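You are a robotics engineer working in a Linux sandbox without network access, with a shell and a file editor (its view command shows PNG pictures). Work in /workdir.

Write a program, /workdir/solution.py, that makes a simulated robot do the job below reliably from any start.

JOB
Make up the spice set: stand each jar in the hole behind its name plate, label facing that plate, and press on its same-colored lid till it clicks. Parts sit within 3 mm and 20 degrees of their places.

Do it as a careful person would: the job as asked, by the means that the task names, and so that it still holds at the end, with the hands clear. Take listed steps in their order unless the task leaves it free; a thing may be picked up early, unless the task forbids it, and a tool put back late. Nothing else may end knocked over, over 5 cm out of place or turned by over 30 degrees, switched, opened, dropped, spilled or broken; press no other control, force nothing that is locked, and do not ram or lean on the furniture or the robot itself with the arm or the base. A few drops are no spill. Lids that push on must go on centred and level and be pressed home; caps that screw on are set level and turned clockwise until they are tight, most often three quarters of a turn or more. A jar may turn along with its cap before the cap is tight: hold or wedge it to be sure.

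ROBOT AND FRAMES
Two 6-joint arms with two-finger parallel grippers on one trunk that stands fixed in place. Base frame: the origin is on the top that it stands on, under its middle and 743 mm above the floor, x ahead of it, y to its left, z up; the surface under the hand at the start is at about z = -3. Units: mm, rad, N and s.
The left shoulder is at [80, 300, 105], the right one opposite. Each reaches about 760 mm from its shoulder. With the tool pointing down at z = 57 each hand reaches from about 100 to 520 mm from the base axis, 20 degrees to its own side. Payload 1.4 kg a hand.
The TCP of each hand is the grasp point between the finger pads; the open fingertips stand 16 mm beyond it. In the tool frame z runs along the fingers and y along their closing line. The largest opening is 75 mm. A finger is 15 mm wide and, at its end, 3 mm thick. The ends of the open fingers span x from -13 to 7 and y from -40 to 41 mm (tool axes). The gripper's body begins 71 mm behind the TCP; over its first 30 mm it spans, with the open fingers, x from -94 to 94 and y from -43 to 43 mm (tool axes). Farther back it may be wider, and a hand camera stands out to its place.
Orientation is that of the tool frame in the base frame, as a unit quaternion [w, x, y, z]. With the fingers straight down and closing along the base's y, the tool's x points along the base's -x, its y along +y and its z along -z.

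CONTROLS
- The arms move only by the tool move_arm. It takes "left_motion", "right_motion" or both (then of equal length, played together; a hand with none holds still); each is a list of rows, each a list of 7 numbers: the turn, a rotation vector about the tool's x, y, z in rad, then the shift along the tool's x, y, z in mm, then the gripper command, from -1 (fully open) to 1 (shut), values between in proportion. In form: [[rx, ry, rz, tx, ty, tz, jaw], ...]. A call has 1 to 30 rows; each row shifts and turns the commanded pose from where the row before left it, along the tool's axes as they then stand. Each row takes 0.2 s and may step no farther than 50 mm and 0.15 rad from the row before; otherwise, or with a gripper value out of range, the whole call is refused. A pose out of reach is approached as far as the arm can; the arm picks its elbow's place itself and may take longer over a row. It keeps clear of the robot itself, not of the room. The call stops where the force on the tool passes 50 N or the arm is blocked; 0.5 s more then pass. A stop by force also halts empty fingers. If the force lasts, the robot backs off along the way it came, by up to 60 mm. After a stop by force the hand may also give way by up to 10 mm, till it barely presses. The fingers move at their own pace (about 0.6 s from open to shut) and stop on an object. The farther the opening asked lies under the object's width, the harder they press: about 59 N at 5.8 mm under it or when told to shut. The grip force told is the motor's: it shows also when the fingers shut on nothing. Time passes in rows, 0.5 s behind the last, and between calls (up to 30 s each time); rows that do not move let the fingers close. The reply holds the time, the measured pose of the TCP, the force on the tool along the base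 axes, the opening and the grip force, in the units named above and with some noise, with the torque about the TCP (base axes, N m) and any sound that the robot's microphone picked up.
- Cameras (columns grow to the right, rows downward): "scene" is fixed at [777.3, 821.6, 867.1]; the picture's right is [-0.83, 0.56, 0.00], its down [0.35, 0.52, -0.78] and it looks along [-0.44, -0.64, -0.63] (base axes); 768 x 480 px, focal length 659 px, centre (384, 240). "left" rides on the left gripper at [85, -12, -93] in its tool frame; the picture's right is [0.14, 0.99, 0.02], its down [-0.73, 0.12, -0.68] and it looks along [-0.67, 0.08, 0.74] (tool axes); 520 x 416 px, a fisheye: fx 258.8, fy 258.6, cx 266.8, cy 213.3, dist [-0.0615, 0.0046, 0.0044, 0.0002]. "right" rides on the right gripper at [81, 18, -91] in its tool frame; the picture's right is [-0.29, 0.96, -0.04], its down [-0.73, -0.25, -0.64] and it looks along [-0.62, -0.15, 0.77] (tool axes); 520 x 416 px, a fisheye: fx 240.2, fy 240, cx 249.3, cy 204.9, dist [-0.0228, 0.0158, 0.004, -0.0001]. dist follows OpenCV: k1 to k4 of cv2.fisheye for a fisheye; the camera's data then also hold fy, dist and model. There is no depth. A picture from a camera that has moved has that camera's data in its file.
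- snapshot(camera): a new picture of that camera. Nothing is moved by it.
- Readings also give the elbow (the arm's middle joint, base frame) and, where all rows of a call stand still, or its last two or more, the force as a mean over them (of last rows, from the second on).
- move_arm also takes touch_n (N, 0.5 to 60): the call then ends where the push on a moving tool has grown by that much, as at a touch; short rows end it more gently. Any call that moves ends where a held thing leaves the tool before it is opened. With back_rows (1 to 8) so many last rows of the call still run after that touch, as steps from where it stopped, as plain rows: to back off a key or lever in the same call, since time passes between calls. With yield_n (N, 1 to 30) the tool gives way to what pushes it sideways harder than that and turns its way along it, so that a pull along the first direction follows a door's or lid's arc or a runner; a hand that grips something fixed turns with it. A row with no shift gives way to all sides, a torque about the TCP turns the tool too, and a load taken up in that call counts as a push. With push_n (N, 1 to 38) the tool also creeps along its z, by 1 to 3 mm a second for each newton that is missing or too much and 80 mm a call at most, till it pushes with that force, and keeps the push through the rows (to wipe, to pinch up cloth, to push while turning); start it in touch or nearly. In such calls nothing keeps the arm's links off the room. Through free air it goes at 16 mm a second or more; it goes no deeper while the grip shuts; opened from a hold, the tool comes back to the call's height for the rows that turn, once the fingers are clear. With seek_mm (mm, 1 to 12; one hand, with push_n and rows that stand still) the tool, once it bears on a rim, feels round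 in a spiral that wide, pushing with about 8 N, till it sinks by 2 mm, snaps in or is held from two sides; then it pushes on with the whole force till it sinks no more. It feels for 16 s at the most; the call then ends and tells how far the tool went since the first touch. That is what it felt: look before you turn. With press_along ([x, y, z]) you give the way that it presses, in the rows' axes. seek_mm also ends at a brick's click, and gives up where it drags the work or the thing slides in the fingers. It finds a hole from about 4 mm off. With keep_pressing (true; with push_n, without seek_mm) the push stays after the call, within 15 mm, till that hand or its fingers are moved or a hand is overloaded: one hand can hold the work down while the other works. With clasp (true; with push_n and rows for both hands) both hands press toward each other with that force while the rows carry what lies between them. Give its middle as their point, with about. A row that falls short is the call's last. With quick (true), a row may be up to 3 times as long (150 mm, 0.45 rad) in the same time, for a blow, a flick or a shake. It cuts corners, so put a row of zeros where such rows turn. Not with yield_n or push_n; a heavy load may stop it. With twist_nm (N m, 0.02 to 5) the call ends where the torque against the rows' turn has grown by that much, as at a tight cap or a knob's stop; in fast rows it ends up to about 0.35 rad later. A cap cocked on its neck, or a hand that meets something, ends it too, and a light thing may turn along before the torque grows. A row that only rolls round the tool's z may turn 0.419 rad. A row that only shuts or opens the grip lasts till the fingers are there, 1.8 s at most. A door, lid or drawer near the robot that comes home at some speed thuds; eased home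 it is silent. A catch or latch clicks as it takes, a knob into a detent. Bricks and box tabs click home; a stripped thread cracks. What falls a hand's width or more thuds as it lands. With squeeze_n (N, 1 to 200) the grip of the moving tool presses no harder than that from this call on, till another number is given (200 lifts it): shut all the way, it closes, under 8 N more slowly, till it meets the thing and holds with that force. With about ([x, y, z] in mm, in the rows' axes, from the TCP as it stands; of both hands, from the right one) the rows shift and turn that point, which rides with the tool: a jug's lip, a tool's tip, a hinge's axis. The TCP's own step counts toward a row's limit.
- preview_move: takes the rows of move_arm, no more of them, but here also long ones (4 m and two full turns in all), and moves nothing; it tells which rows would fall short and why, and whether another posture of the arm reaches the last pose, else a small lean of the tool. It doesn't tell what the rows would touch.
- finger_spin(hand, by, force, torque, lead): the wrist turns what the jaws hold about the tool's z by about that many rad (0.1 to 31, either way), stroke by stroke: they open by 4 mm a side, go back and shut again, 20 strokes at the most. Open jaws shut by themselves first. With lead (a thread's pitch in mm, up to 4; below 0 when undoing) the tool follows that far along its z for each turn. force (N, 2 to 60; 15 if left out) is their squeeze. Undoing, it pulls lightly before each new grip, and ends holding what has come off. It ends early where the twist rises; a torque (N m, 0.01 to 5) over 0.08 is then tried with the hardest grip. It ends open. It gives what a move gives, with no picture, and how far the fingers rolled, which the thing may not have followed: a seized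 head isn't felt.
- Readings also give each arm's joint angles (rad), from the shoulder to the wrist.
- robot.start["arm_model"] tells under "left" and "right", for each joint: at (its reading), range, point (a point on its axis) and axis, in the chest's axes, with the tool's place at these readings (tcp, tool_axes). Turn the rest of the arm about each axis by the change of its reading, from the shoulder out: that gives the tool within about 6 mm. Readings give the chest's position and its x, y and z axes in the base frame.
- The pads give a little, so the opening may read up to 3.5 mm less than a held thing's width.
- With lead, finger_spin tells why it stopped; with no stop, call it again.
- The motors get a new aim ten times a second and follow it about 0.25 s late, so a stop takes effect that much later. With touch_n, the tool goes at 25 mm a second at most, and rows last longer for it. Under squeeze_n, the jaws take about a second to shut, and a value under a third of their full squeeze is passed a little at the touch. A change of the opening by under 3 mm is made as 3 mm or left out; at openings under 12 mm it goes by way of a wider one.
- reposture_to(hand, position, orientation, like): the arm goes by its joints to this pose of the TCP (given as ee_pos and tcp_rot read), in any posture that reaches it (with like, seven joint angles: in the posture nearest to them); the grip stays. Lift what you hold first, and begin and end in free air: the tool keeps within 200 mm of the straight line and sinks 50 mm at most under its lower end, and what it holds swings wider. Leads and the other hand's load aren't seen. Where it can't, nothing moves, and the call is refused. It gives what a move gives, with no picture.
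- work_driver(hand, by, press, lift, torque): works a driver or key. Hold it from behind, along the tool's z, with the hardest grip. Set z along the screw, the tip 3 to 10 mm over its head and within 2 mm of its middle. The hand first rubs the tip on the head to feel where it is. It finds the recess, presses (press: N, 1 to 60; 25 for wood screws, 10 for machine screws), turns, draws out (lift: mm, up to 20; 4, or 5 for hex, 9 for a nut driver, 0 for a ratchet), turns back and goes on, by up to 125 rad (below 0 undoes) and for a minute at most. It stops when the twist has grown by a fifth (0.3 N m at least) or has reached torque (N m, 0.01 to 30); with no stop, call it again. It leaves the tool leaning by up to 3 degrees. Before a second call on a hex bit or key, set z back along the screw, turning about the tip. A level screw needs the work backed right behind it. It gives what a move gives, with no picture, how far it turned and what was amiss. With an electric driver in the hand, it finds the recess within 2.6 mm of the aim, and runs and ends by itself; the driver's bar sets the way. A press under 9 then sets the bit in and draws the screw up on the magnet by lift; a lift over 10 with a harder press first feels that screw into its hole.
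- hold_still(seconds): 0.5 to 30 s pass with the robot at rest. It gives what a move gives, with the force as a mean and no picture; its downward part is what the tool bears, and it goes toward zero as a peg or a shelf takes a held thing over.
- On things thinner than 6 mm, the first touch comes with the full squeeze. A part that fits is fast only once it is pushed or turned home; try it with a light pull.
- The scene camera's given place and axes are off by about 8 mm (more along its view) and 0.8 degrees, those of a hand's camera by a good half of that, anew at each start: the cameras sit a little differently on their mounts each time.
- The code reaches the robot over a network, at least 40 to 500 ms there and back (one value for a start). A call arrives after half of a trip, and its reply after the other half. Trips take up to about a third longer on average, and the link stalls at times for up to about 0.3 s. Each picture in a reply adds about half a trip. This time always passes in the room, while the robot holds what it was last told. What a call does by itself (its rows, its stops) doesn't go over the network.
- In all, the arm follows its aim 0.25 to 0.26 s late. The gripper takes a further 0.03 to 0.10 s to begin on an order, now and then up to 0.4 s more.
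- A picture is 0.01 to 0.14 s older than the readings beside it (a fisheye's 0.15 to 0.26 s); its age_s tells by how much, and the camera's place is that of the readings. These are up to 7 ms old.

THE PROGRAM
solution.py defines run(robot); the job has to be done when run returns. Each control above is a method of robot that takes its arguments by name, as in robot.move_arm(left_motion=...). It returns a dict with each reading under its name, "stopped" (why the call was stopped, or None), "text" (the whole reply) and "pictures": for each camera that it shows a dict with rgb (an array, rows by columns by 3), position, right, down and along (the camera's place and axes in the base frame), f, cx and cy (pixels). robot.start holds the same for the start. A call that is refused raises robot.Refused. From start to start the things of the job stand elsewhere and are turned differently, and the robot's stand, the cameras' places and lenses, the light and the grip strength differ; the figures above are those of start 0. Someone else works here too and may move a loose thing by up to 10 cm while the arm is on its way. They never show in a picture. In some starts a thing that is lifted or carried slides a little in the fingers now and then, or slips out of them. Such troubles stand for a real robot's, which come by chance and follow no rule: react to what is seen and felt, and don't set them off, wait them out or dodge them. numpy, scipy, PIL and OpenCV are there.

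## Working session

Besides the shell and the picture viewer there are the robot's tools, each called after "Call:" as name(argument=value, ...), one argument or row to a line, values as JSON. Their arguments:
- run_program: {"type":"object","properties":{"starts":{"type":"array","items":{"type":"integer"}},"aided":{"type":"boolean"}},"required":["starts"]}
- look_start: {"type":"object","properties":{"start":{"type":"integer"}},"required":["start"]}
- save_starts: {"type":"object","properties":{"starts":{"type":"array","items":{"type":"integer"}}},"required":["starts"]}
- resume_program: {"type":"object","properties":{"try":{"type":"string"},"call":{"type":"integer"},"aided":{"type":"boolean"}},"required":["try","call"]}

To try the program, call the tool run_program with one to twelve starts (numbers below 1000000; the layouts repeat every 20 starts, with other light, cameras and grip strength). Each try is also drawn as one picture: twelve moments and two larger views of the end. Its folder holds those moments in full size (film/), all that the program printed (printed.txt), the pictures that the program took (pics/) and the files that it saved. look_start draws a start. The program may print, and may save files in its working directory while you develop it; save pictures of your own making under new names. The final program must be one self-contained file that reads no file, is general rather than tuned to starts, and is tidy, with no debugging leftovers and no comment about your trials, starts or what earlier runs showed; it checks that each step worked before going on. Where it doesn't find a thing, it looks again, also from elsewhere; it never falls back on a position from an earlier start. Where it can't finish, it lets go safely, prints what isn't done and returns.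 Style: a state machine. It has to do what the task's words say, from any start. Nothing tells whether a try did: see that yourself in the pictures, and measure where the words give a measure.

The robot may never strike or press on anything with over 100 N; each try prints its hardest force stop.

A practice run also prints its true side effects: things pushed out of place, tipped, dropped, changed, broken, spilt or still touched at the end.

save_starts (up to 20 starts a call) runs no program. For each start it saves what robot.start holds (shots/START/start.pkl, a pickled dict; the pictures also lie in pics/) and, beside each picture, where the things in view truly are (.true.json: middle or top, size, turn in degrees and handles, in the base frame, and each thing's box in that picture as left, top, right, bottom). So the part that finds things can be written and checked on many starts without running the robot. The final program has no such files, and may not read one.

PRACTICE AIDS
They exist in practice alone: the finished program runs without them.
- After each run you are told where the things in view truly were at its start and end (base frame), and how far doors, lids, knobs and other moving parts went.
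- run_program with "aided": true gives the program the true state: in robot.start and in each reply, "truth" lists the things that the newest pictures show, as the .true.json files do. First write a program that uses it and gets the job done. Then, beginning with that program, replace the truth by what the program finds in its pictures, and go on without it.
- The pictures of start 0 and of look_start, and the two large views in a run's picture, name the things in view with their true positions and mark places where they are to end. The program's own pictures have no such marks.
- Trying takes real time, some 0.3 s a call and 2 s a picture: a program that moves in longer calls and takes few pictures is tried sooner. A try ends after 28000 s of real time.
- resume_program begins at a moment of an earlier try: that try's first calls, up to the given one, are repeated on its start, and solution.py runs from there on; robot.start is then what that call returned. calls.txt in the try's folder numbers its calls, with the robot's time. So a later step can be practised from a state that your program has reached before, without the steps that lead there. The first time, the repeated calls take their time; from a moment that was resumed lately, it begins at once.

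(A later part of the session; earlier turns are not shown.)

```bash
cd /workdir && cat src/06* src/07*
```

```text
# --------------------------------------------------------------------------------------------
# The names on plates and labels
# --------------------------------------------------------------------------------------------

INK_CELL = RADIUS * 1.5 * DEG
BAND_AZIMUTHS = wrapped(np.arange(0, 360, 1.5) * DEG)
BAND_NORMALS = level(BAND_AZIMUTHS)
BAND_POINTS = RADIUS * BAND_NORMALS + np.arange(BAND_HIGH - 2, BAND_LOW + 2, -INK_CELL)[:, None, None] * UP
PLATE_POINTS = grid(np.arange(15, -16, -1) * INK_CELL, np.arange(-54, 55) * INK_CELL, [0])[:, :, 0, [1, 0, 2]]
LABEL_SIZE = 0.63
WORD_COLUMNS = 61


class Print:
    """The ink on a paper surface, gathered from the sharpest pictures of each part of it."""

    def __init__(self, points, normals):
        self.points, self.normals = points, normals
        self.total, self.weight = np.zeros((2,) + points.shape[:2])

    @property
    def ink(self):
        return (self.total / np.maximum(self.weight, 1e-12)).astype(np.float32)

    @property
    def sharpness(self):
        """For each column, the pixels to the millimetre with which it has been seen."""
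        return self.weight.mean(0) ** (1 / 6)

    def gather(self, picture, sighting, visible):
        points = apply(sighting.relative, self.points * sighting.scale)
        pixels = picture.pixels(points)
        colours = picture.sample(pixels)
        grey = colours.mean(-1)
        paper = ndimage.gaussian_filter1d(ndimage.grey_closing(grey.max(0), 7), 2)
        down, across = np.gradient(pixels, INK_CELL, axis=(0, 1))
        area = abs(down[..., 0] * across[..., 1] - down[..., 1] * across[..., 0])
        facing = -dot(unit(points), turn(sighting.relative, self.normals))
        shown = visible(points[::6].reshape(-1, 3)).reshape(-1, points.shape[1]).all(0)
        shown &= (facing.min(0) > 0.25) & (picture.likeness("white", colours).max(0) > 0.5)
        weight = (area / np.hypot(length(down), length(across))) ** 6 * shown
        self.total += weight * (1 - grey / np.maximum(paper, 1))
        self.weight += weight


def word_on_band(plate):
    """A plate's name as it would be printed round a jar, facing along the jar's x."""
    rows = (np.arange(20) - 10.7) / LABEL_SIZE + PLATE_POINTS.shape[0] // 2
    columns = BAND_AZIMUTHS * RADIUS / INK_CELL / LABEL_SIZE + PLATE_POINTS.shape[1] // 2
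    word = ndimage.map_coordinates(np.pad(plate.ink[1:-1, 3:-3], ((1,), (3,))),
                                   np.meshgrid(rows, columns, indexing="ij"), order=1)
    return ndimage.gaussian_filter(word, (1.6, 1.0), mode=("constant", "wrap"))


def correlations(ink, words, trust):
    """How well each word fits the ink on a band, for each turn of it."""
    def slide(layer, patterns):
        return np.fft.irfft(np.fft.rfft(layer * trust) * np.fft.rfft(patterns).conj()).sum(-2)

    energy = (slide(np.ones_like(ink), words ** 2) + 0.3) * ((trust * ink ** 2).sum() + 0.3)
    return slide(ink, words) / np.sqrt(energy)


@dataclass
class Reading:
    """Which way a label faces in its jar's frame, how surely, and how well each plate's name fits."""
    facing: float
    certainty: float
    fits: np.ndarray


def read_label(label, plates):
    ink = label.ink[7:-7] - np.r_[label.ink[2:6], label.ink[-6:-2]].mean(0)
    words = np.array([word_on_band(plate) for plate in plates])
    trust = ramp(label.sharpness, 0.12, 0.6) ** 2
    overall = correlations(ink, words, trust).max(0)
    if overall.max() < 0.3:
        unseen = ndimage.uniform_filter1d(label.sharpness, WORD_COLUMNS, mode="wrap").argmin()
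        return Reading(BAND_AZIMUTHS[unseen], 0.0, np.zeros(len(plates)))
    facing = BAND_AZIMUTHS[overall.argmax()]
    away = abs(wrapped(BAND_AZIMUTHS - facing))

    def strokes(layer):
        return layer - ndimage.gaussian_filter1d(layer, 4, mode="wrap")

    letters = correlations(strokes(ink), strokes(words), trust * (away < 55 * DEG))
    return Reading(facing, overall.max(), letters[:, away < 5 * DEG].max(1))


# --------------------------------------------------------------------------------------------
# What the robot knows of its arms and of the table
# --------------------------------------------------------------------------------------------

TABLE_X, TABLE_Y = (40, 700), (-560, 580)
FAIR_MERIT, HIGH_MERIT = 0.8, 1.2
TABLE_TINT = np.array([1.05, 1.015, 0.935], np.float32)
SURPRISE_LIMIT = 40.0
NOWHERE = pose()
# How far a part may be from a guess at its pose: shifts and turns in its own axes.
NUDGE_SIGMA = np.array([1.0, 1.0, 0.3, 0.004, 0.004, 0.006])
RACK_SIGMA = np.array([50.0, 50.0, 0.15, 0.002, 0.002, 0.2])
STANDING_SIGMA = np.array([50.0, 50.0, 0.15, 0.002, 0.002, 1e-4])
SET_DOWN_SIGMA = np.array([3.0, 3.0, 0.15, 0.002, 0.002, 1e-4])
IN_HOLE_SIGMA = np.array([2.0, 2.0, 2.0, 0.02, 0.02, 1e-4])
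TUMBLED_SIGMA = np.array([10.0, 10.0, 10.0, 0.3, 0.3, 1e-4])
GRIP_SIGMA = np.array([1.0, 0.5, 1.0, 0.015, 0.03, 0.015])
SLIDE_SIGMA = np.array([4.0, 0.6, 4.0, 0.03, 0.15, 0.03])


class Thing:
    """A part of the set. It has a stay while it rests at a known place, or else a holder."""

    def __init__(self, shape, paint):
        self.shape, self.paint = shape, paint
        self.stay, self.last_place = None, NOWHERE
        self.holder = self.grip = None
        self.seen_in = None
        self.hits = self.misses = 0
        self.prints = [Print(PLATE_POINTS + plate, UP) for plate in PLATES] if shape is Rack else []
        self.hole = self.facing = None
        self.forget_facing()

    def __str__(self):
        return "rack" if self.shape is Rack else f"{self.paint} {self.shape.noun}"

    def forget_facing(self):
        if self.shape.noun == "jar":
            self.prints, self.facing = [Print(BAND_POINTS, BAND_NORMALS)], None


class Arm:
    """An arm's latest readings, and where its tool and camera truly are."""

    def __init__(self, name, estimator, start):
        self.name, self.side, self.estimator = name, SIDES[name], estimator
        self.reading = self.opening = self.held = None
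        self.read(start)
        self.home = joints_for(self.side, self.reading)
        self.errors = estimator.add(ARM_ERROR_MEAN, ARM_ERROR_SIGMA)
        self.mounting = (inverse(self.reading) @ Picture(start["pictures"][name]).stated,
                         estimator.add(np.zeros(6), MOUNT_SIGMA))
        self.play = np.zeros(3)
        self.command, self.jaw = self.reading, -1.0
        self.open_picture = None

    def read(self, reply):
        w, *vector = reply[f"{self.name}_tcp_rot"]
        self.reading = pose(reply[f"{self.name}_ee_pos"], Rotation.from_quat([*vector, w]).as_matrix())
        self.opening = reply[f"{self.name}_width"]

    @property
    def mount(self):
        return self.estimator.pose_of(self.mounting)

    @property
    def tool(self):
        return self.tool_at(self.reading)

    def tool_at(self, reading):
        values = self.estimator.values
        tool = true_tool(self.side, joints_for(self.side, reading), self.home, values[self.errors])
        return shifted(tool, values[self.estimator.stand] * UP + self.play)

    def reading_for(self, tool):
        """What the arm reads when its tool truly has this pose."""
        reading = tool
        for _ in range(3):
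            reading = reading @ inverse(self.tool_at(reading)) @ tool
        return reading

    def balls(self, tool, opening):
        """Centres and radii of balls that fill the hand and the arm."""
        hand = hand_balls(opening, origin(self.mount))
        centres, radii = arm_balls(self.side, tool)
        return np.concatenate([apply(tool, hand[:, :3]), centres], -2), np.r_[hand[:, 3], radii]

    def view_of(self, picture):
        self.reading = picture.stated @ inverse(self.mounting[0])
        joints = joints_for(self.side, self.reading)

        def placing(values, play):
            tool = true_tool(self.side, joints + play, self.home, values[:, 7:])
            return shifted(tool, values[:, :1] * UP) @ self.mounting[0] @ step(values[:, 1:7])

        return View(picture, np.r_[self.estimator.stand, self.mounting[1], self.errors], placing)

    def calibrate_camera(self, picture):
        """Learns from the open fingers in a picture how the camera sits on its bracket."""
        indices = self.mounting[1]
        sighting = sight_fingers(picture, self.mount, self.estimator.covariance[np.ix_(indices, indices)])
        self.open_picture = self.open_picture or picture
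        if sighting.matched > 0.8:
            misfit = sighting.residual + sighting.slope[:, :6] @ difference(sighting.relative, inverse(self.mount))
            self.estimator.constrain(indices, -sighting.slope[:, :6] @ adjoint(self.mount), misfit)
            self.estimator.solve()

    def mask_hand(self, picture):
        """Blanks the hand in its own camera's picture and takes its grey as neutral."""
        to_camera = inverse(self.mount)
        fingers = [np.array([finger_corners(section, self.opening, sign) for section in FINGER_SECTIONS])
                   for sign in (-1, 1)]
        fronts = np.array([np.linspace(*finger[1:3, :2].mean(1), 12) for finger in fingers])
        grey = picture.sample(picture.pixels(apply(to_camera, fronts))).mean((0, 1)) + 4
        picture.balance = grey / grey.mean()
        for finger in fingers:
            for first, second in zip(finger, finger[1:]):
                picture.cover(picture.clear, apply(to_camera, np.r_[first, second]), 3)
        for y in range(-60, 60, 20):
            body = grid([-95, 0], [y, y + 20], [-110, -64]).reshape(-1, 3)
            picture.cover(picture.clear, apply(to_camera, body), 3)


class Terrain:
    """Where other things may stand: every line of sight to bare table is free of them."""
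    CELL = 12.0
    CORNER = np.array([-120.0, -720.0, 0.0])

    def __init__(self):
        self.cells = self.CORNER + self.CELL * grid(range(78), range(121), range(24))
        self.free = np.zeros(self.cells.shape[:3], bool)
        self.gaps = np.full(self.free.shape, 100.0)
        self.mapped = False

    def carve(self, view):
        picture = view.picture
        bare = cv2.erode((picture.likeness("table", picture.rgb) > 0.5) * picture.clear, np.ones((3, 3), np.uint8))
        self.free |= picture.lookup(bare, picture.pixels(apply(inverse(view.steady), self.cells))) > 0

    def finish(self, known_distance):
        """Leaves out the set's own parts and specks, and measures the gaps to what remains."""
        self.free[:, :, 0] |= known_distance(self.cells[:, :, 0]) < 22
        self.free[:, :, 0] |= ~ndimage.binary_opening(~self.free[:, :, 0], np.ones((2, 2)))
        self.gaps = (ndimage.distance_transform_edt(np.logical_or.accumulate(self.free, 2)) - 0.5) * self.CELL
        self.mapped = True

    def distance(self, points):
        index = np.moveaxis((points - self.CORNER) / self.CELL, -1, 0)
        return ndimage.map_coordinates(self.gaps, index, order=1, cval=100.0)


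class World:
    def __init__(self, start):
        self.estimator, self.terrain = Estimator(), Terrain()
        self.arms = {name: Arm(name, self.estimator, start) for name in SIDES}
        self.scene_errors = self.estimator.add(np.zeros(6), SCENE_SIGMA)
        self.rack = Thing(Rack, "white")
        self.jars = [Thing(Jar, colour) for colour in COLOURS]
        self.lids = [Thing(Lid, colour) for colour in COLOURS]

    @property
    def scale(self):
        return self.estimator.scale

    @property
    def things(self):
        return [self.rack, *self.jars, *self.lids]

    @property
    def located(self):
        return [thing for thing in self.things if thing.stay or thing.holder]

    def place_of(self, thing):
        return thing.holder.tool @ thing.grip if thing.holder else self.estimator.pose_of(thing.stay)

    def distance(self, points, ignored=None):
        """From these points to the nearest resting part of the set."""
        gaps = np.full(points.shape[:-1], np.inf)
        for thing in self.things:
            if thing.stay and thing is not ignored:
                local = apply(inverse(self.place_of(thing)), points) / self.scale
                gaps = np.minimum(gaps, thing.shape.distance(local) * self.scale)
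        return gaps

    def clearance(self, points, ignored=None):
        """From these points to the table or the nearest resting part."""
        return np.minimum(self.distance(points, ignored), points[..., 2])

    def settle(self, thing, place, sigma):
        """From now on the thing rests at about this place."""
        self.lose(thing)
        thing.stay, thing.hits = (place, self.estimator.add(np.zeros(6), sigma)), 2

    def take(self, thing, arm):
        """From now on the thing is in this arm's fingers, its axis midway between the pads."""
        grip = pose(-PINCH) @ inverse(arm.tool) @ self.place_of(thing)
        grip = pose(PINCH, rotation(np.cross(grip[:3, 2], grip[:3, 2] * [1, 0, 1]))) @ grip
        thing.stay, thing.holder, thing.grip, arm.held = None, arm, shifted(grip, -grip[1, 3] * LEFT), thing

    def lose(self, thing):
        if thing.stay or thing.holder:
            thing.last_place = self.place_of(thing)
        if thing.holder:
            thing.holder.held = None
        thing.stay, thing.holder, thing.hits, thing.misses = None, None, 0, 0

    def prepare(self, camera, data):
        """Makes a view of a picture, with the robot blanked out of it."""
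        picture, own = Picture(data), self.arms.get(camera)
        if own:
            view = own.view_of(picture)
            own.mask_hand(picture)
        else:
            view = View(picture, np.r_[self.estimator.stand, self.scene_errors],
                        lambda values, _: shifted(picture.stated, values[:, :1] * UP) @ step(values[:, 1:]))
        view.linearise(self.estimator.values)
        view.camera = view.steady
        to_camera = inverse(view.camera)
        for arm in self.arms.values():
            centres, radii = arm_balls(arm.side, arm.tool) if arm is own else arm.balls(arm.tool, arm.opening)
            picture.cover_balls(apply(to_camera, centres), radii)
        table = apply(to_camera, grid(np.arange(*TABLE_X, 12), np.arange(*TABLE_Y, 12), [0])[:, :, 0])
        shown = picture.shows(table)
        if shown.any():
            colours = picture.sample(picture.pixels(table))[shown] + 1
            picture.brightness = np.percentile(colours.mean(-1), 75)
            tint = np.median(colours / colours.mean(-1, keepdims=True), 0)
            picture.table = tint * picture.brightness
            if not own:
                picture.balance = tint / TABLE_TINT
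        return view

    def visibility(self, view, thing):
        """A test of whether points of a thing, in the camera's frame, show in a view."""
        others = [(other.shape, inverse(view.camera) @ self.place_of(other))
                  for other in self.located if other is not thing]

        def visible(points):
            shown = view.picture.shows(points)
            rays = unit(points)
            for shape, relative in others:
                middle = apply(relative, shape.height / 2 * UP)[0]
                near = shown & (length(np.cross(rays, middle)) < 1.1 * shape.extent)
                if near.any():
                    depths = dot(rays[near], middle)[:, None] + np.arange(-shape.extent, shape.extent, 3)
                    path = rays[near, None] * np.clip(depths, 0, length(points[near])[:, None] - 3)[..., None]
                    shown[near] = shape.distance(apply(inverse(relative), path) / self.scale).min(1) > 0.7
            return shown

        return visible

    def layer_of(self, view, thing):
        """Where a picture has the thing's paint, apart from the other part of that colour."""
        layer = view.picture.layer(thing.paint).copy()
        for other in self.located:
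            if other.paint == thing.paint and other is not thing:
                points = apply(inverse(view.camera) @ self.place_of(other), other.shape.skin * self.scale)
                if points[:, 2].min() > 0:
                    view.picture.cover(layer, points, 1)
        return layer

    def sight(self, view, thing, place, spread):
        """The thing's outline fitted near a place, if it is truly there."""
        picture, visible = view.picture, self.visibility(view, thing)
        if length(origin(place) - origin(view.camera)) > picture.range + thing.shape.extent:
            return None
        sighting = fit_outline(picture, thing.shape, thing.paint, inverse(view.camera) @ place,
                               self.scale, spread, visible)
        if not sighting or thing is self.rack:
            return sighting if sighting and sighting.matched > 0.75 else None

        def cover(paint):
            return paint_cover(picture, thing.shape, picture.layer(paint), sighting.relative, self.scale, visible)

        body, label, sighting.spilt = cover(thing.paint)
        sighting.painted = body - label
        if thing.paint in LOOKALIKES and cover(LOOKALIKES[thing.paint])[0] > body + 0.2:
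            return None
        return sighting if sighting.matched > 0.5 and sighting.painted > 0.15 else None

    def table_candidates(self, view, thing):
        """The likeliest places for a jar or lid that stands on the table."""
        picture, to_camera = view.picture, inverse(view.camera)
        layer = self.layer_of(view, thing) * picture.clear
        spots = grid(np.arange(*TABLE_X, 3), np.arange(*TABLE_Y, 3), [0]).reshape(-1, 3)
        spots = spots[length(spots - origin(view.camera)) < picture.range]
        for probed, probes in ((cv2.dilate(layer, np.ones((51, 51))) * picture.clear, [15 * UP]),
                               (layer, thing.shape.painted[0][:64:7] * self.scale),
                               (picture.layer("table"), 45 * level(np.arange(16) * np.pi / 8))):
            pixels = picture.pixels(apply(to_camera, spots[:, None] + probes))
            spots = spots[picture.lookup(probed, pixels).mean(-1) > 0.25]
        spots = spots[np.minimum(self.distance(spots + 8 * UP, thing), stand_distance(spots)) > 0.6 * RADIUS]
        scores = paint_scores(picture, thing.shape, layer, to_camera @ pose(spots), self.scale)
        places = []
        while len(places) < 3 and scores.max(initial=0) > 0.2:
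            places.append(pose(spots[scores.argmax()]))
            scores[length(spots - origin(places[-1])) < 20] = 0
        return places

    def tumbled_candidates(self, view, thing):
        """The likeliest poses of a jar or lid that lies any way up, found by climbing from random ones."""
        picture, to_camera, random = view.picture, inverse(view.camera), np.random.default_rng(0)
        layer = self.layer_of(view, thing) * picture.clear
        to_foot = pose(-0.4 * thing.shape.height * self.scale * UP)
        middles = grid(np.arange(*TABLE_X, 6), np.arange(*TABLE_Y, 6), [20, 52, 84, 112]).reshape(-1, 3)
        middles = middles[length(middles - origin(view.camera)) < 0.75 * picture.range]
        pixels = picture.pixels(apply(to_camera, middles[:, None] + grid(*[[-12, 0, 12]] * 3).reshape(-1, 3)))
        middles = middles[(picture.lookup(layer, pixels).mean(-1) > 0.25) & (self.terrain.distance(middles) > -10)
                          & (abs(self.clearance(middles, thing) - 20) < 14)]
        if not len(middles):
            return []

        def scores(poses):
            flat = to_camera @ poses.reshape(-1, 4, 4) @ to_foot
            return paint_scores(picture, thing.shape, layer, flat, self.scale).reshape(poses.shape[:-2])

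        poses = pose(random.choice(middles, 5000), Rotation.from_quat(random.normal(size=(5000, 4))).as_matrix())
        for count, spread in ((60, 6.0), (40, 4.0), (30, 2.5), (20, 1.5)):
            poses = poses[np.argsort(-scores(poses))[:count]]
            nudges = np.r_[np.zeros((1, 6)), random.normal(0, spread, (30, 6)) * [1, 1, 1, 0.05, 0.05, 0]]
            trials = poses[:, None] @ step(nudges)
            poses = trials[np.arange(count), scores(trials).argmax(1)]
        return list(poses @ to_foot)

    def empty_holes(self, ignored):
        floors = apply(self.place_of(self.rack), HOLES * self.scale)
        return list(pose(floors[self.distance(floors + 40 * UP, ignored) > 0]))

    def search(self, view, thing):
        """Looks for a thing anywhere in a view; returns its sighting, its place and that place's sigma."""
        missing = not thing.stay or thing.misses
        if thing is self.rack:
            guesses = [(place, RACK_SIGMA) for place in rack_candidates(view.picture, view.camera, self.scale)]
        else:
            heading = pose(axes=upright(self.place_of(thing) if thing.stay else thing.last_place)[:3, :3])
            guesses = [(place @ heading, STANDING_SIGMA) for place in self.table_candidates(view, thing)]
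            if missing and self.rack.stay and thing.shape is not Lid:
                guesses += [(place @ heading, IN_HOLE_SIGMA) for place in self.empty_holes(thing)]
            if missing and self.terrain.mapped and np.isfinite(view.picture.range):
                guesses += [(place, TUMBLED_SIGMA) for place in self.tumbled_candidates(view, thing)]
        best, least = (None, None, None), FAIR_MERIT if missing else HIGH_MERIT
        for guess, sigma in guesses:
            near = np.r_[np.minimum(sigma, [5, 5, 5, 0.2, 0.2, 0.05]), 0]
            sighting = self.sight(view, thing, guess, self.estimator.spread(view, guess) + np.diag(near ** 2))
            if not sighting or sighting.shown < 0.5:
                continue
            place = view.camera @ sighting.relative
            merit = sighting.matched + (sighting.painted - sighting.spilt * (sigma is not IN_HOLE_SIGMA)) / 2
            if sigma is TUMBLED_SIGMA:
                footing = self.clearance(apply(place, thing.shape.skin * self.scale), thing).min()
                merit -= 0.15 + 0.03 * max(abs(footing) - 4, 0)
            else:
                place = shifted(upright(place), guess[2, 3] * UP)
            if merit > least:
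                best, least = (sighting, place, sigma), merit
        return best

    def in_plain_view(self, view, thing):
        relative = inverse(view.camera) @ self.place_of(thing)
        edges = thing.shape.outline(origin(inverse(relative)) / self.scale)
        return (length(origin(relative)) < HAND_CAMERA_RANGE
                and self.visibility(view, thing)(apply(relative, edges[:, 0] * self.scale)).mean() > 0.7)

    def update(self, view, thing):
        """Follows a resting thing in a view, and finds it anew if it has been moved."""
        estimator, place, tracked = self.estimator, None, None
        if thing.stay:
            place = self.place_of(thing)
            spread = estimator.spread(view, place, thing.stay) + np.diag(np.r_[NUDGE_SIGMA, 0] ** 2)
            tracked = self.sight(view, thing, place, spread)
            thing.misses += not tracked and self.in_plain_view(view, thing)
        sighting, place, sigma = (tracked, place, 3 * NUDGE_SIGMA) if tracked else self.search(view, thing)
        if not sighting:
            if thing.misses > min(thing.hits, 2):
                self.lose(thing)
            return
        if not thing.stay or estimator.surprise(view, thing.stay, sighting) > SURPRISE_LIMIT:
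            if sighting.shown < 0.5:
                return
            (self.settle if tracked else self.relocate)(thing, place, sigma)
        view.sightings.append((thing.stay, sighting))
        thing.seen_in, thing.hits, thing.misses = view, thing.hits + 1, 0
        estimator.absorb(view)

    def relocate(self, thing, place, sigma):
        """The thing has turned up at this place; the rack takes its jars along."""
        self.settle(thing, place, sigma)
        thing.hits = 0
        if length(origin(place) - origin(thing.last_place)) > 5:
            thing.forget_facing()
        if thing is self.rack and thing.last_place is not NOWHERE:
            for jar in self.jars:
                in_rack = inverse(thing.last_place) @ self.place_of(jar) if jar.stay else None
                if jar.stay and Rack.distance(origin(in_rack) / self.scale) < 0:
                    self.settle(jar, place @ in_rack, IN_HOLE_SIGMA)

    def follow_grip(self, view, arm):
        """Measures how the held thing sits between the fingers, where it may have slid."""
        thing, to_camera = arm.held, inverse(arm.mount)

        def fit(grip, sigma):
            spread = np.eye(7) * 1e-10
            carry = adjoint(inverse(grip) @ pose(PINCH)) * sigma
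            spread[:6, :6] += carry @ carry.T
            return self.sight(view, thing, view.camera @ to_camera @ grip, spread)

        slides = grid(np.arange(-12, 13, 3), [0], np.arange(-9, 31, 3), [0], np.arange(-42, 43, 6) * DEG, [0])
        grips = pose(PINCH) @ step(slides.reshape(-1, 6)) @ pose(-PINCH) @ thing.grip
        scores = paint_scores(view.picture, thing.shape, view.picture.layer(thing.paint),
                              to_camera @ grips, self.scale)
        steady, slid = fit(thing.grip, GRIP_SIGMA), fit(grips[scores.argmax()], SLIDE_SIGMA)
        sighting = slid if slid and (not steady or slid.matched > steady.matched + 0.1) else steady
        if sighting:
            thing.grip, thing.seen_in = arm.mount @ sighting.relative, view

    def observe(self, camera, data):
        view, own = self.prepare(camera, data), self.arms.get(camera)
        if own and own.held:
            self.follow_grip(view, own)
        for thing in (*self.things, self.rack):
            if not thing.holder and thing.seen_in is not view:
                self.update(view, thing)
        for thing in self.things:
            for stay, sighting in view.sightings:
                for paper in thing.prints if stay is thing.stay else ():
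                    paper.gather(view.picture, sighting, self.visibility(view, thing))
        view.picture.layers.clear()
        if own:
            own.play = origin(view.camera @ inverse(own.mount)) - origin(view.steady @ inverse(own.mount))
        return view
```

```bash
cd /workdir && cat src/08* src/09*
```

```text
# --------------------------------------------------------------------------------------------
# Planning: grips, places to set things down, viewpoints and routes
# --------------------------------------------------------------------------------------------

TILTS = np.array([-18, -10, 0, 10, 17, 24, 30, 35, 40]) * DEG
YAWS = np.arange(0, 360, 10) * DEG
TURNS = pose(axes=about(UP, YAWS))
TURNED = (np.arange(len(YAWS))[:, None] + np.arange(len(YAWS))) % len(YAWS)
HOVER = 38.0
FINGER_ROOM, TIGHT_ROOM = 18.0, 8.0
SLIDE_ROOM = 12.0
MOVE_COST = 5.0
ROUTE_PACE = np.array([14, 14, 10, 9, 9, 9])


class Hold:
    """A way to pinch a part across its axis, with the tool's poses in its frame by tilt and yaw."""

    def __init__(self, width, room, tilts, heights):
        self.width, self.opening = width, width + room
        self.grasps = pose(np.reshape(heights, (-1, 1, 1)) * UP, tool_axes(YAWS, tilts[:, None])) @ pose(-PINCH)


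def holds(shape, scale):
    """The ways to hold a part, best first: from its top, the same in a tight spot, from any side."""
    heights = shape.grip_height * scale + 6 * np.cos(TILTS) + 7 * abs(np.sin(TILTS))
    return [Hold(shape.grip_width * scale, FINGER_ROOM, TILTS, heights),
            Hold(shape.grip_width * scale, TIGHT_ROOM, TILTS, heights + 0.1 * shape.height),
            Hold(2 * RADIUS * scale, FINGER_ROOM, YAWS, shape.waist * scale)]


def station(arm, x, y, z, azimuth, tilt):
    """A tool pose on the arm's own side; the angles are in degrees."""
    return pose(np.stack([x, y * arm.side, z], -1), tool_axes(azimuth * arm.side * DEG, tilt * DEG))


def novelty(tools, earlier):
    """For each earlier tool pose, from 0 to 1: how unlike it these poses are."""
    changes = [difference(tool, tools) for tool in earlier]
    return np.array([ramp(length(change[:, :3]) + 150 * length(change[:, 3:]), 0, 120) for change in changes])


def carry_costs(taking, leaving):
    """The costs of one carry by arm, tilt, change of yaw and yaw of the grasp."""
    return taking[..., None, :] + leaving[..., TURNED] + MOVE_COST


def cheapest_carries(taking, leaving):
    """The least cost of one carry for each change of yaw."""
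    usable = np.isfinite(taking.min(-1) + leaving.min(-1))
    return carry_costs(taking[usable], leaving[usable]).min((0, 2), initial=np.inf)


@dataclass
class Move:
    """One carry: an arm takes a thing with a grasp and sets it down at a place."""
    thing: Thing
    arm: Arm
    hold: Hold
    grasp: np.ndarray
    place: np.ndarray
    final: bool
    cost: float


class Planner:
    def __init__(self, world):
        self.world = world
        self.arms = list(world.arms.values())
        self.viewpoints, self.failures = [], []

    def other(self, arm):
        return self.arms[arm is self.arms[0]]

    def parking(self, arm):
        return station(arm, 260, 320, 160, 5, 12)

    def gaps(self, arm, tools, opening, ignored=None):
        """The gaps from the hand and forearm to what is known, to other things, and to its own upper arm."""
        world, other = self.world, self.other(arm)
        centres, radii = arm.balls(tools, opening)
        upper = zip(centres.swapaxes(0, 1)[-5:], radii[-5:])
        centres, radii = centres[:, :-UPPER_ARM_BALLS], radii[:-UPPER_ARM_BALLS]
        known = np.minimum(world.clearance(centres, ignored), stand_distance(centres))
        for centre, radius in zip(*other.balls(self.parking(other), FULL_OPENING)):
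            if radius > 15:
                known = np.minimum(known, length(centres - centre) - radius - 20)
        own = np.min([length(centres - centre[:, None]) - radius for centre, radius in upper], 0)
        return np.min(np.array([known, world.terrain.distance(centres), own]) - radii, -1)

    def pose_costs(self, arm, tools, opening, ignored=None, rise=HOVER):
        """How awkward these tool poses are; infinite where out of reach or touching something."""
        costs = np.full(tools.shape[:-2], np.inf)
        within = (tools[..., 2, 2] < -0.55) & (abs(tools[..., 2, 1]) < 0.3)
        room = np.min([joint_room(arm.side, arm.reading_for(shifted(tools[within], up * UP))) for up in (0, rise)], 0)
        within[within] = room > 0.06
        tools, room = tools[within], room[room > 0.06]
        gap, stranger_gap, own_gap = np.min([self.gaps(arm, shifted(tools, up * UP), opening, ignored)
                                             for up in {0, rise, 2.5 * rise}], 0)
        costs[within] = (np.where((gap > 2.5) & (own_gap > 0), 5 * ramp(gap, 15, 2.5) ** 2, np.inf)
                         + 14 * ramp(stranger_gap, 35, -15) ** 2 + 9 * ramp(own_gap, 28, 0) ** 2
                         + 3 * ramp(room, 0.25, 0.06) ** 2 + 12 * (1 - novelty(tools, self.failures)).sum(0))
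        return costs

    def grasp_costs(self, thing, hold, place):
        """The costs of holding a thing at a place, by arm, tilt and yaw of the grasp."""
        tools = place @ hold.grasps
        tilts = np.arctan2(-tools[..., 2, 0], -tools[..., 2, 2])
        slant = ((tilts - 8 * DEG) / (26 * DEG)) ** 2 + (tools[..., 2, 1] / 0.15) ** 2
        return np.array([self.pose_costs(arm, tools, hold.opening, thing) + slant for arm in self.arms])

    def free_spots(self, thing, near, count=10):
        """Bare places on the table, well apart, where a thing can be set down for a new grip."""
        spots = grid(np.arange(170, 500, 15), np.arange(-330, 331, 15), [0]).reshape(-1, 3)
        gaps = np.minimum(self.world.distance(spots + 8 * UP, thing), self.world.terrain.distance(spots))
        merits = np.where(gaps > RADIUS + 18, np.minimum(gaps, 70) - 0.1 * length(spots - near * [1, 1, 0]), -np.inf)
        chosen = []
        while len(chosen) < count and np.isfinite(merits.max()):
            chosen.append(spots[merits.argmax()])
            merits[length(spots - chosen[-1]) < 75] = -np.inf
        return [pose(spot) for spot in chosen]

    def best_move(self, thing, places, ends, final=None):
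        """The first carry of the cheapest way to an end; ends holds a cost for each place and yaw."""
        for hold in holds(thing.shape, self.world.scale):
            taking = self.grasp_costs(thing, hold, self.world.place_of(thing))
            if np.isfinite(taking).any():
                break
        tables = [self.grasp_costs(thing, hold, place) for place in places]
        hops = np.array([[cheapest_carries(first, second) for second in tables] for first in tables])
        hops[[place is final for place in places]] = np.inf
        for _ in range(2):
            ends = np.minimum(ends, (hops[:, :, None] + np.array(ends)[None][:, :, TURNED]).min((1, 3)))
        spot = np.argmin([(cheapest_carries(taking, table) + end).min() for table, end in zip(tables, ends)])
        totals = carry_costs(taking, tables[spot]) + ends[spot][:, None]
        arm, tilt, turned, yaw = np.unravel_index(totals.argmin(), totals.shape)
        return Move(thing, self.arms[arm], hold, hold.grasps[tilt, yaw],
                    places[spot] @ TURNS[turned], places[spot] is final, totals.min())

    def move_upright(self, thing):
        """A carry toward standing a fallen thing up; from a slight lean it rights itself."""
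        shape, spots = thing.shape, self.free_spots(thing, origin(self.world.place_of(thing)), 6)
        places, ends = list(spots), [0.0] * len(spots)
        for lean, end in ((shape.safe_lean, 3.0), (shape.lying_lean, np.inf)):
            for tilted in pose(axes=leaning(YAWS[::3], lean)):
                tilted = shifted(tilted, -apply(tilted, shape.skin * self.world.scale)[:, 2].min() * UP)
                places += [spot @ tilted for spot in spots[::2]]
                ends += [end] * len(spots[::2])
        return self.best_move(thing, places, np.outer(ends, np.ones(len(YAWS))))

    def move_to(self, thing, goal):
        """A carry that brings a thing to its goal, or else nearer to it by way of the table."""
        end = np.where((YAWS == 0) | (thing.shape is Lid), 0, np.inf)
        direct = self.best_move(thing, [goal], [end], goal)
        if direct.cost < 2 * MOVE_COST:
            return direct
        spots = self.free_spots(thing, (origin(goal) + origin(self.world.place_of(thing))) / 2)
        return self.best_move(thing, [goal, *spots], [end] + [end + np.inf] * len(spots), goal)

    def move_into_sight(self, jar, facing):
        """A carry after which this side of a jar faces the nearer arm."""
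        spots = self.free_spots(jar, origin(self.world.place_of(jar)), 6)
        toward = [azimuth_of(arm_root(1 if spot[1, 3] > 0 else -1) - origin(spot)) for spot in spots]
        return self.best_move(jar, spots, [8 * wrapped(YAWS + facing - azimuth) ** 2 for azimuth in toward])

    def easiest_place(self, arm, opening, places):
        """Of these places for what the arm holds, the best with its present grip, if any will do."""
        costs = self.pose_costs(arm, places @ inverse(arm.held.grip), opening, arm.held)
        return places[costs.argmin()] if np.isfinite(costs.min(initial=np.inf)) else None

    def viewpoint(self, points, normals, subject):
        """An arm and a tool pose, unlike earlier ones, from which its camera sees these points well."""
        values = grid(np.arange(200, 520, 60), np.arange(-80, 400, 70), self.safe_height() + np.array([20, 80]),
                      np.arange(-180, 180, 20), [0, 15, 30]).reshape(-1, 5)
        options = []
        for arm in self.arms:
            tools = station(arm, *values.T)
            tools = tools[joint_room(arm.side, tools) > 0.1]
            sights = origin(tools @ arm.mount)[:, None] - points
            merits = (arm.open_picture.shows(apply(inverse(tools @ arm.mount), points))
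                      * np.sqrt(np.maximum(dot(unit(sights), normals) - 0.2, 0) * 250 / length(sights)))
            merits *= novelty(tools, self.viewpoints).prod(0)[..., None]
            best = np.argsort(-merits.mean(1))[:150]
            paths = points[:, None] + unit(sights[best])[:, :, None] * np.arange(10, 130, 12)[:, None]
            merits = (merits[best] * (self.world.distance(paths, subject).min(-1) > 0)).mean(1)
            merits /= 1 + 0.15 * self.pose_costs(arm, tools[best], FULL_OPENING, rise=0) ** 2
            options.append((merits.max(), arm, tools[best[merits.argmax()]]))
        merit, arm, tool = max(options, key=lambda option: option[0])
        self.viewpoints.append(tool)
        return (arm, tool) if merit > 0.05 else None

    def safe_height(self):
        """The height above which a hand and its load pass over the whole set."""
        world = self.world
        tops = [world.place_of(thing)[2, 3] + thing.shape.height * world.scale for thing in world.things if thing.stay]
        return max([JAR_HEIGHT * world.scale, *tops]) + 16

    def raised(self, arm, tool):
        """This pose at a safe height, leaning outward as far as the arm needs to get there."""
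        for _ in range(2):
            centres, radii = arm.balls(tool, arm.opening)
            lowest = (centres[:, 2] - radii)[:-UPPER_ARM_BALLS].min()
            if arm.held:
                load = apply(tool @ arm.held.grip, arm.held.shape.skin * self.world.scale)
                lowest = min(lowest, load[:, 2].min() - SLIDE_ROOM)
            tool = shifted(tool, max(self.safe_height() - lowest, 0) * UP)
            across = level(azimuth_of(origin(tool) - arm_root(arm.side)) - np.pi / 2)
            leaned = pose(origin(tool), about(across, np.arange(0, 40) * DEG) @ tool[:3, :3])
            joints = joints_for(arm.side, arm.reading_for(leaned))
            room = np.minimum(joints - JOINT_LOW, JOINT_HIGH - joints)[:, :5].min(1)
            tool = leaned[np.minimum(room, 0.07).argmax()]
        return tool

    def route(self, arm, goal):
        """Tool poses that lead up, across and down to the goal, rolling where there is room."""
        start, end = (np.clip(joints_for(arm.side, arm.reading_for(self.raised(arm, tool))),
                              JOINT_LOW + 0.03, JOINT_HIGH - 0.03) for tool in (arm.tool, goal))
        hub = joints_for(arm.side, station(arm, 310, 170, 150, -25, 10))[:5]
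        options = []
        for corners in ([start, end], [start, np.r_[hub, start[5]], np.r_[hub, end[5]], end]):
            joints = np.concatenate([np.linspace(first, second, 2 + int(abs((second - first) * ROUTE_PACE).max()))
                                     for first, second in zip(corners, corners[1:])])
            tools = np.array([self.raised(arm, tool) for tool in arm.tool_at(forward(arm.side, joints)[0])])
            _, stranger_gap, own_gap = self.gaps(arm, tools, arm.opening)
            options.append((min(stranger_gap.min(), 25) + 3 * min(own_gap.min(), 5) - 3 * len(corners), tools))
        return [*max(options, key=lambda option: option[0])[1], goal]


# --------------------------------------------------------------------------------------------
# Working the arms and cameras
# --------------------------------------------------------------------------------------------

MOST_ROWS = 30
ROW_SHIFT, ROW_TURN, GENTLE_SHIFT = 32.0, 0.14, 5.0


class Interrupted(Exception):
    """A move did not run its course."""


class Controls:
    def __init__(self, robot, world):
        self.robot, self.world = robot, world
        self.clicked = False

    def look(self, camera):
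        return self.world.observe(camera, self.robot.snapshot(camera=camera)["pictures"][camera])

    def command(self, arm, aims, pace=ROW_SHIFT, pressing=False):
        """Leads the commanded pose through these poses, which are given as the arm reads them."""
        poses = [arm.command]
        for aim in aims:
            change = difference(poses[-1], aim)
            count = int(np.ceil(max(length(change[:3]) / pace, length(change[3:]) / ROW_TURN)))
            poses += list(poses[-1] @ step(np.linspace(0, change, count + 1)))[1:]
        poses = np.array(poses + [poses[-1]] * 2)
        for first in range(0, len(poses) - 1, MOST_ROWS):
            part = poses[first:first + MOST_ROWS + 1]
            rows = [[*row[3:], *row[:3], arm.jaw] for row in difference(part[:-1], part[1:]).tolist()]
            reply = self.robot.move_arm(**{f"{arm.name}_motion": rows})
            for each in self.world.arms.values():
                each.read(reply)
            self.clicked |= bool(re.search(r"heard:.*(snap|click)", reply["text"]))
            lag = difference(arm.reading, part[-1])
            if reply["stopped"] or not pressing and (length(lag[:3]) > 25 or length(lag[3:]) > 0.1):
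                arm.command = arm.reading
                raise Interrupted(reply["stopped"] or "the arm fell short")
            arm.command = part[-1]

    def follow(self, arm, tools, pace=ROW_SHIFT):
        """Moves the tool through these world poses, in free air."""
        arm.command = arm.command @ step(0.5 * difference(arm.command, arm.reading))
        self.command(arm, arm.reading_for(np.array(tools)), pace)

    def advance(self, arm, tool, pace=GENTLE_SHIFT, gain=1.0):
        """Moves the command by what separates the tool from this world pose."""
        self.command(arm, [arm.command @ step(gain * difference(arm.reading, arm.reading_for(tool)))], pace)

    def align(self, arm, tool, point=PINCH):
        """Works off the joints' friction till this point of the tool is where it should be."""
        for _ in range(5):
            miss = (apply(arm.tool, point) - apply(tool, point))[0]
            if length(miss[:2]) < 0.9 and abs(miss[2]) < 1.5 and length(difference(arm.tool, tool)[3:]) < 1.2 * DEG:
                return
            self.advance(arm, tool, 2 * GENTLE_SHIFT, 0.85)

    def set_opening(self, arm, opening):
        jaw = float(1 - 2 * opening / FULL_OPENING)
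        if abs(jaw - arm.jaw) > 0.02:
            arm.jaw = jaw
            self.command(arm, [])

    def stir(self, arm, radius):
        """Leads the command once round a level circle."""
        circle = [shifted(arm.command, radius * out) for out in level(np.arange(9) * np.pi / 4)]
        self.command(arm, [*circle, arm.command], 2.5)

    def press(self, arm, forces):
        """Presses straight down, harder and harder till a click is heard, then takes the push off."""
        rest, joints = arm.command, joints_for(arm.side, arm.command)
        heights = forward(arm.side, joints + np.vstack([np.zeros(6), 1e-4 * np.eye(6)]))[0][:, 2, 3]
        give = (heights[0] - heights[1:]) / 1e-4 / JOINT_STIFFNESS
        aims = [rest]
        for force in forces:
            if self.clicked:
                break
            aims.append(forward(arm.side, np.clip(joints + force * give, JOINT_LOW, JOINT_HIGH))[0])
            self.command(arm, aims[-1:], GENTLE_SHIFT, pressing=True)
        self.command(arm, aims[::-1], 3 * GENTLE_SHIFT, pressing=True)
```

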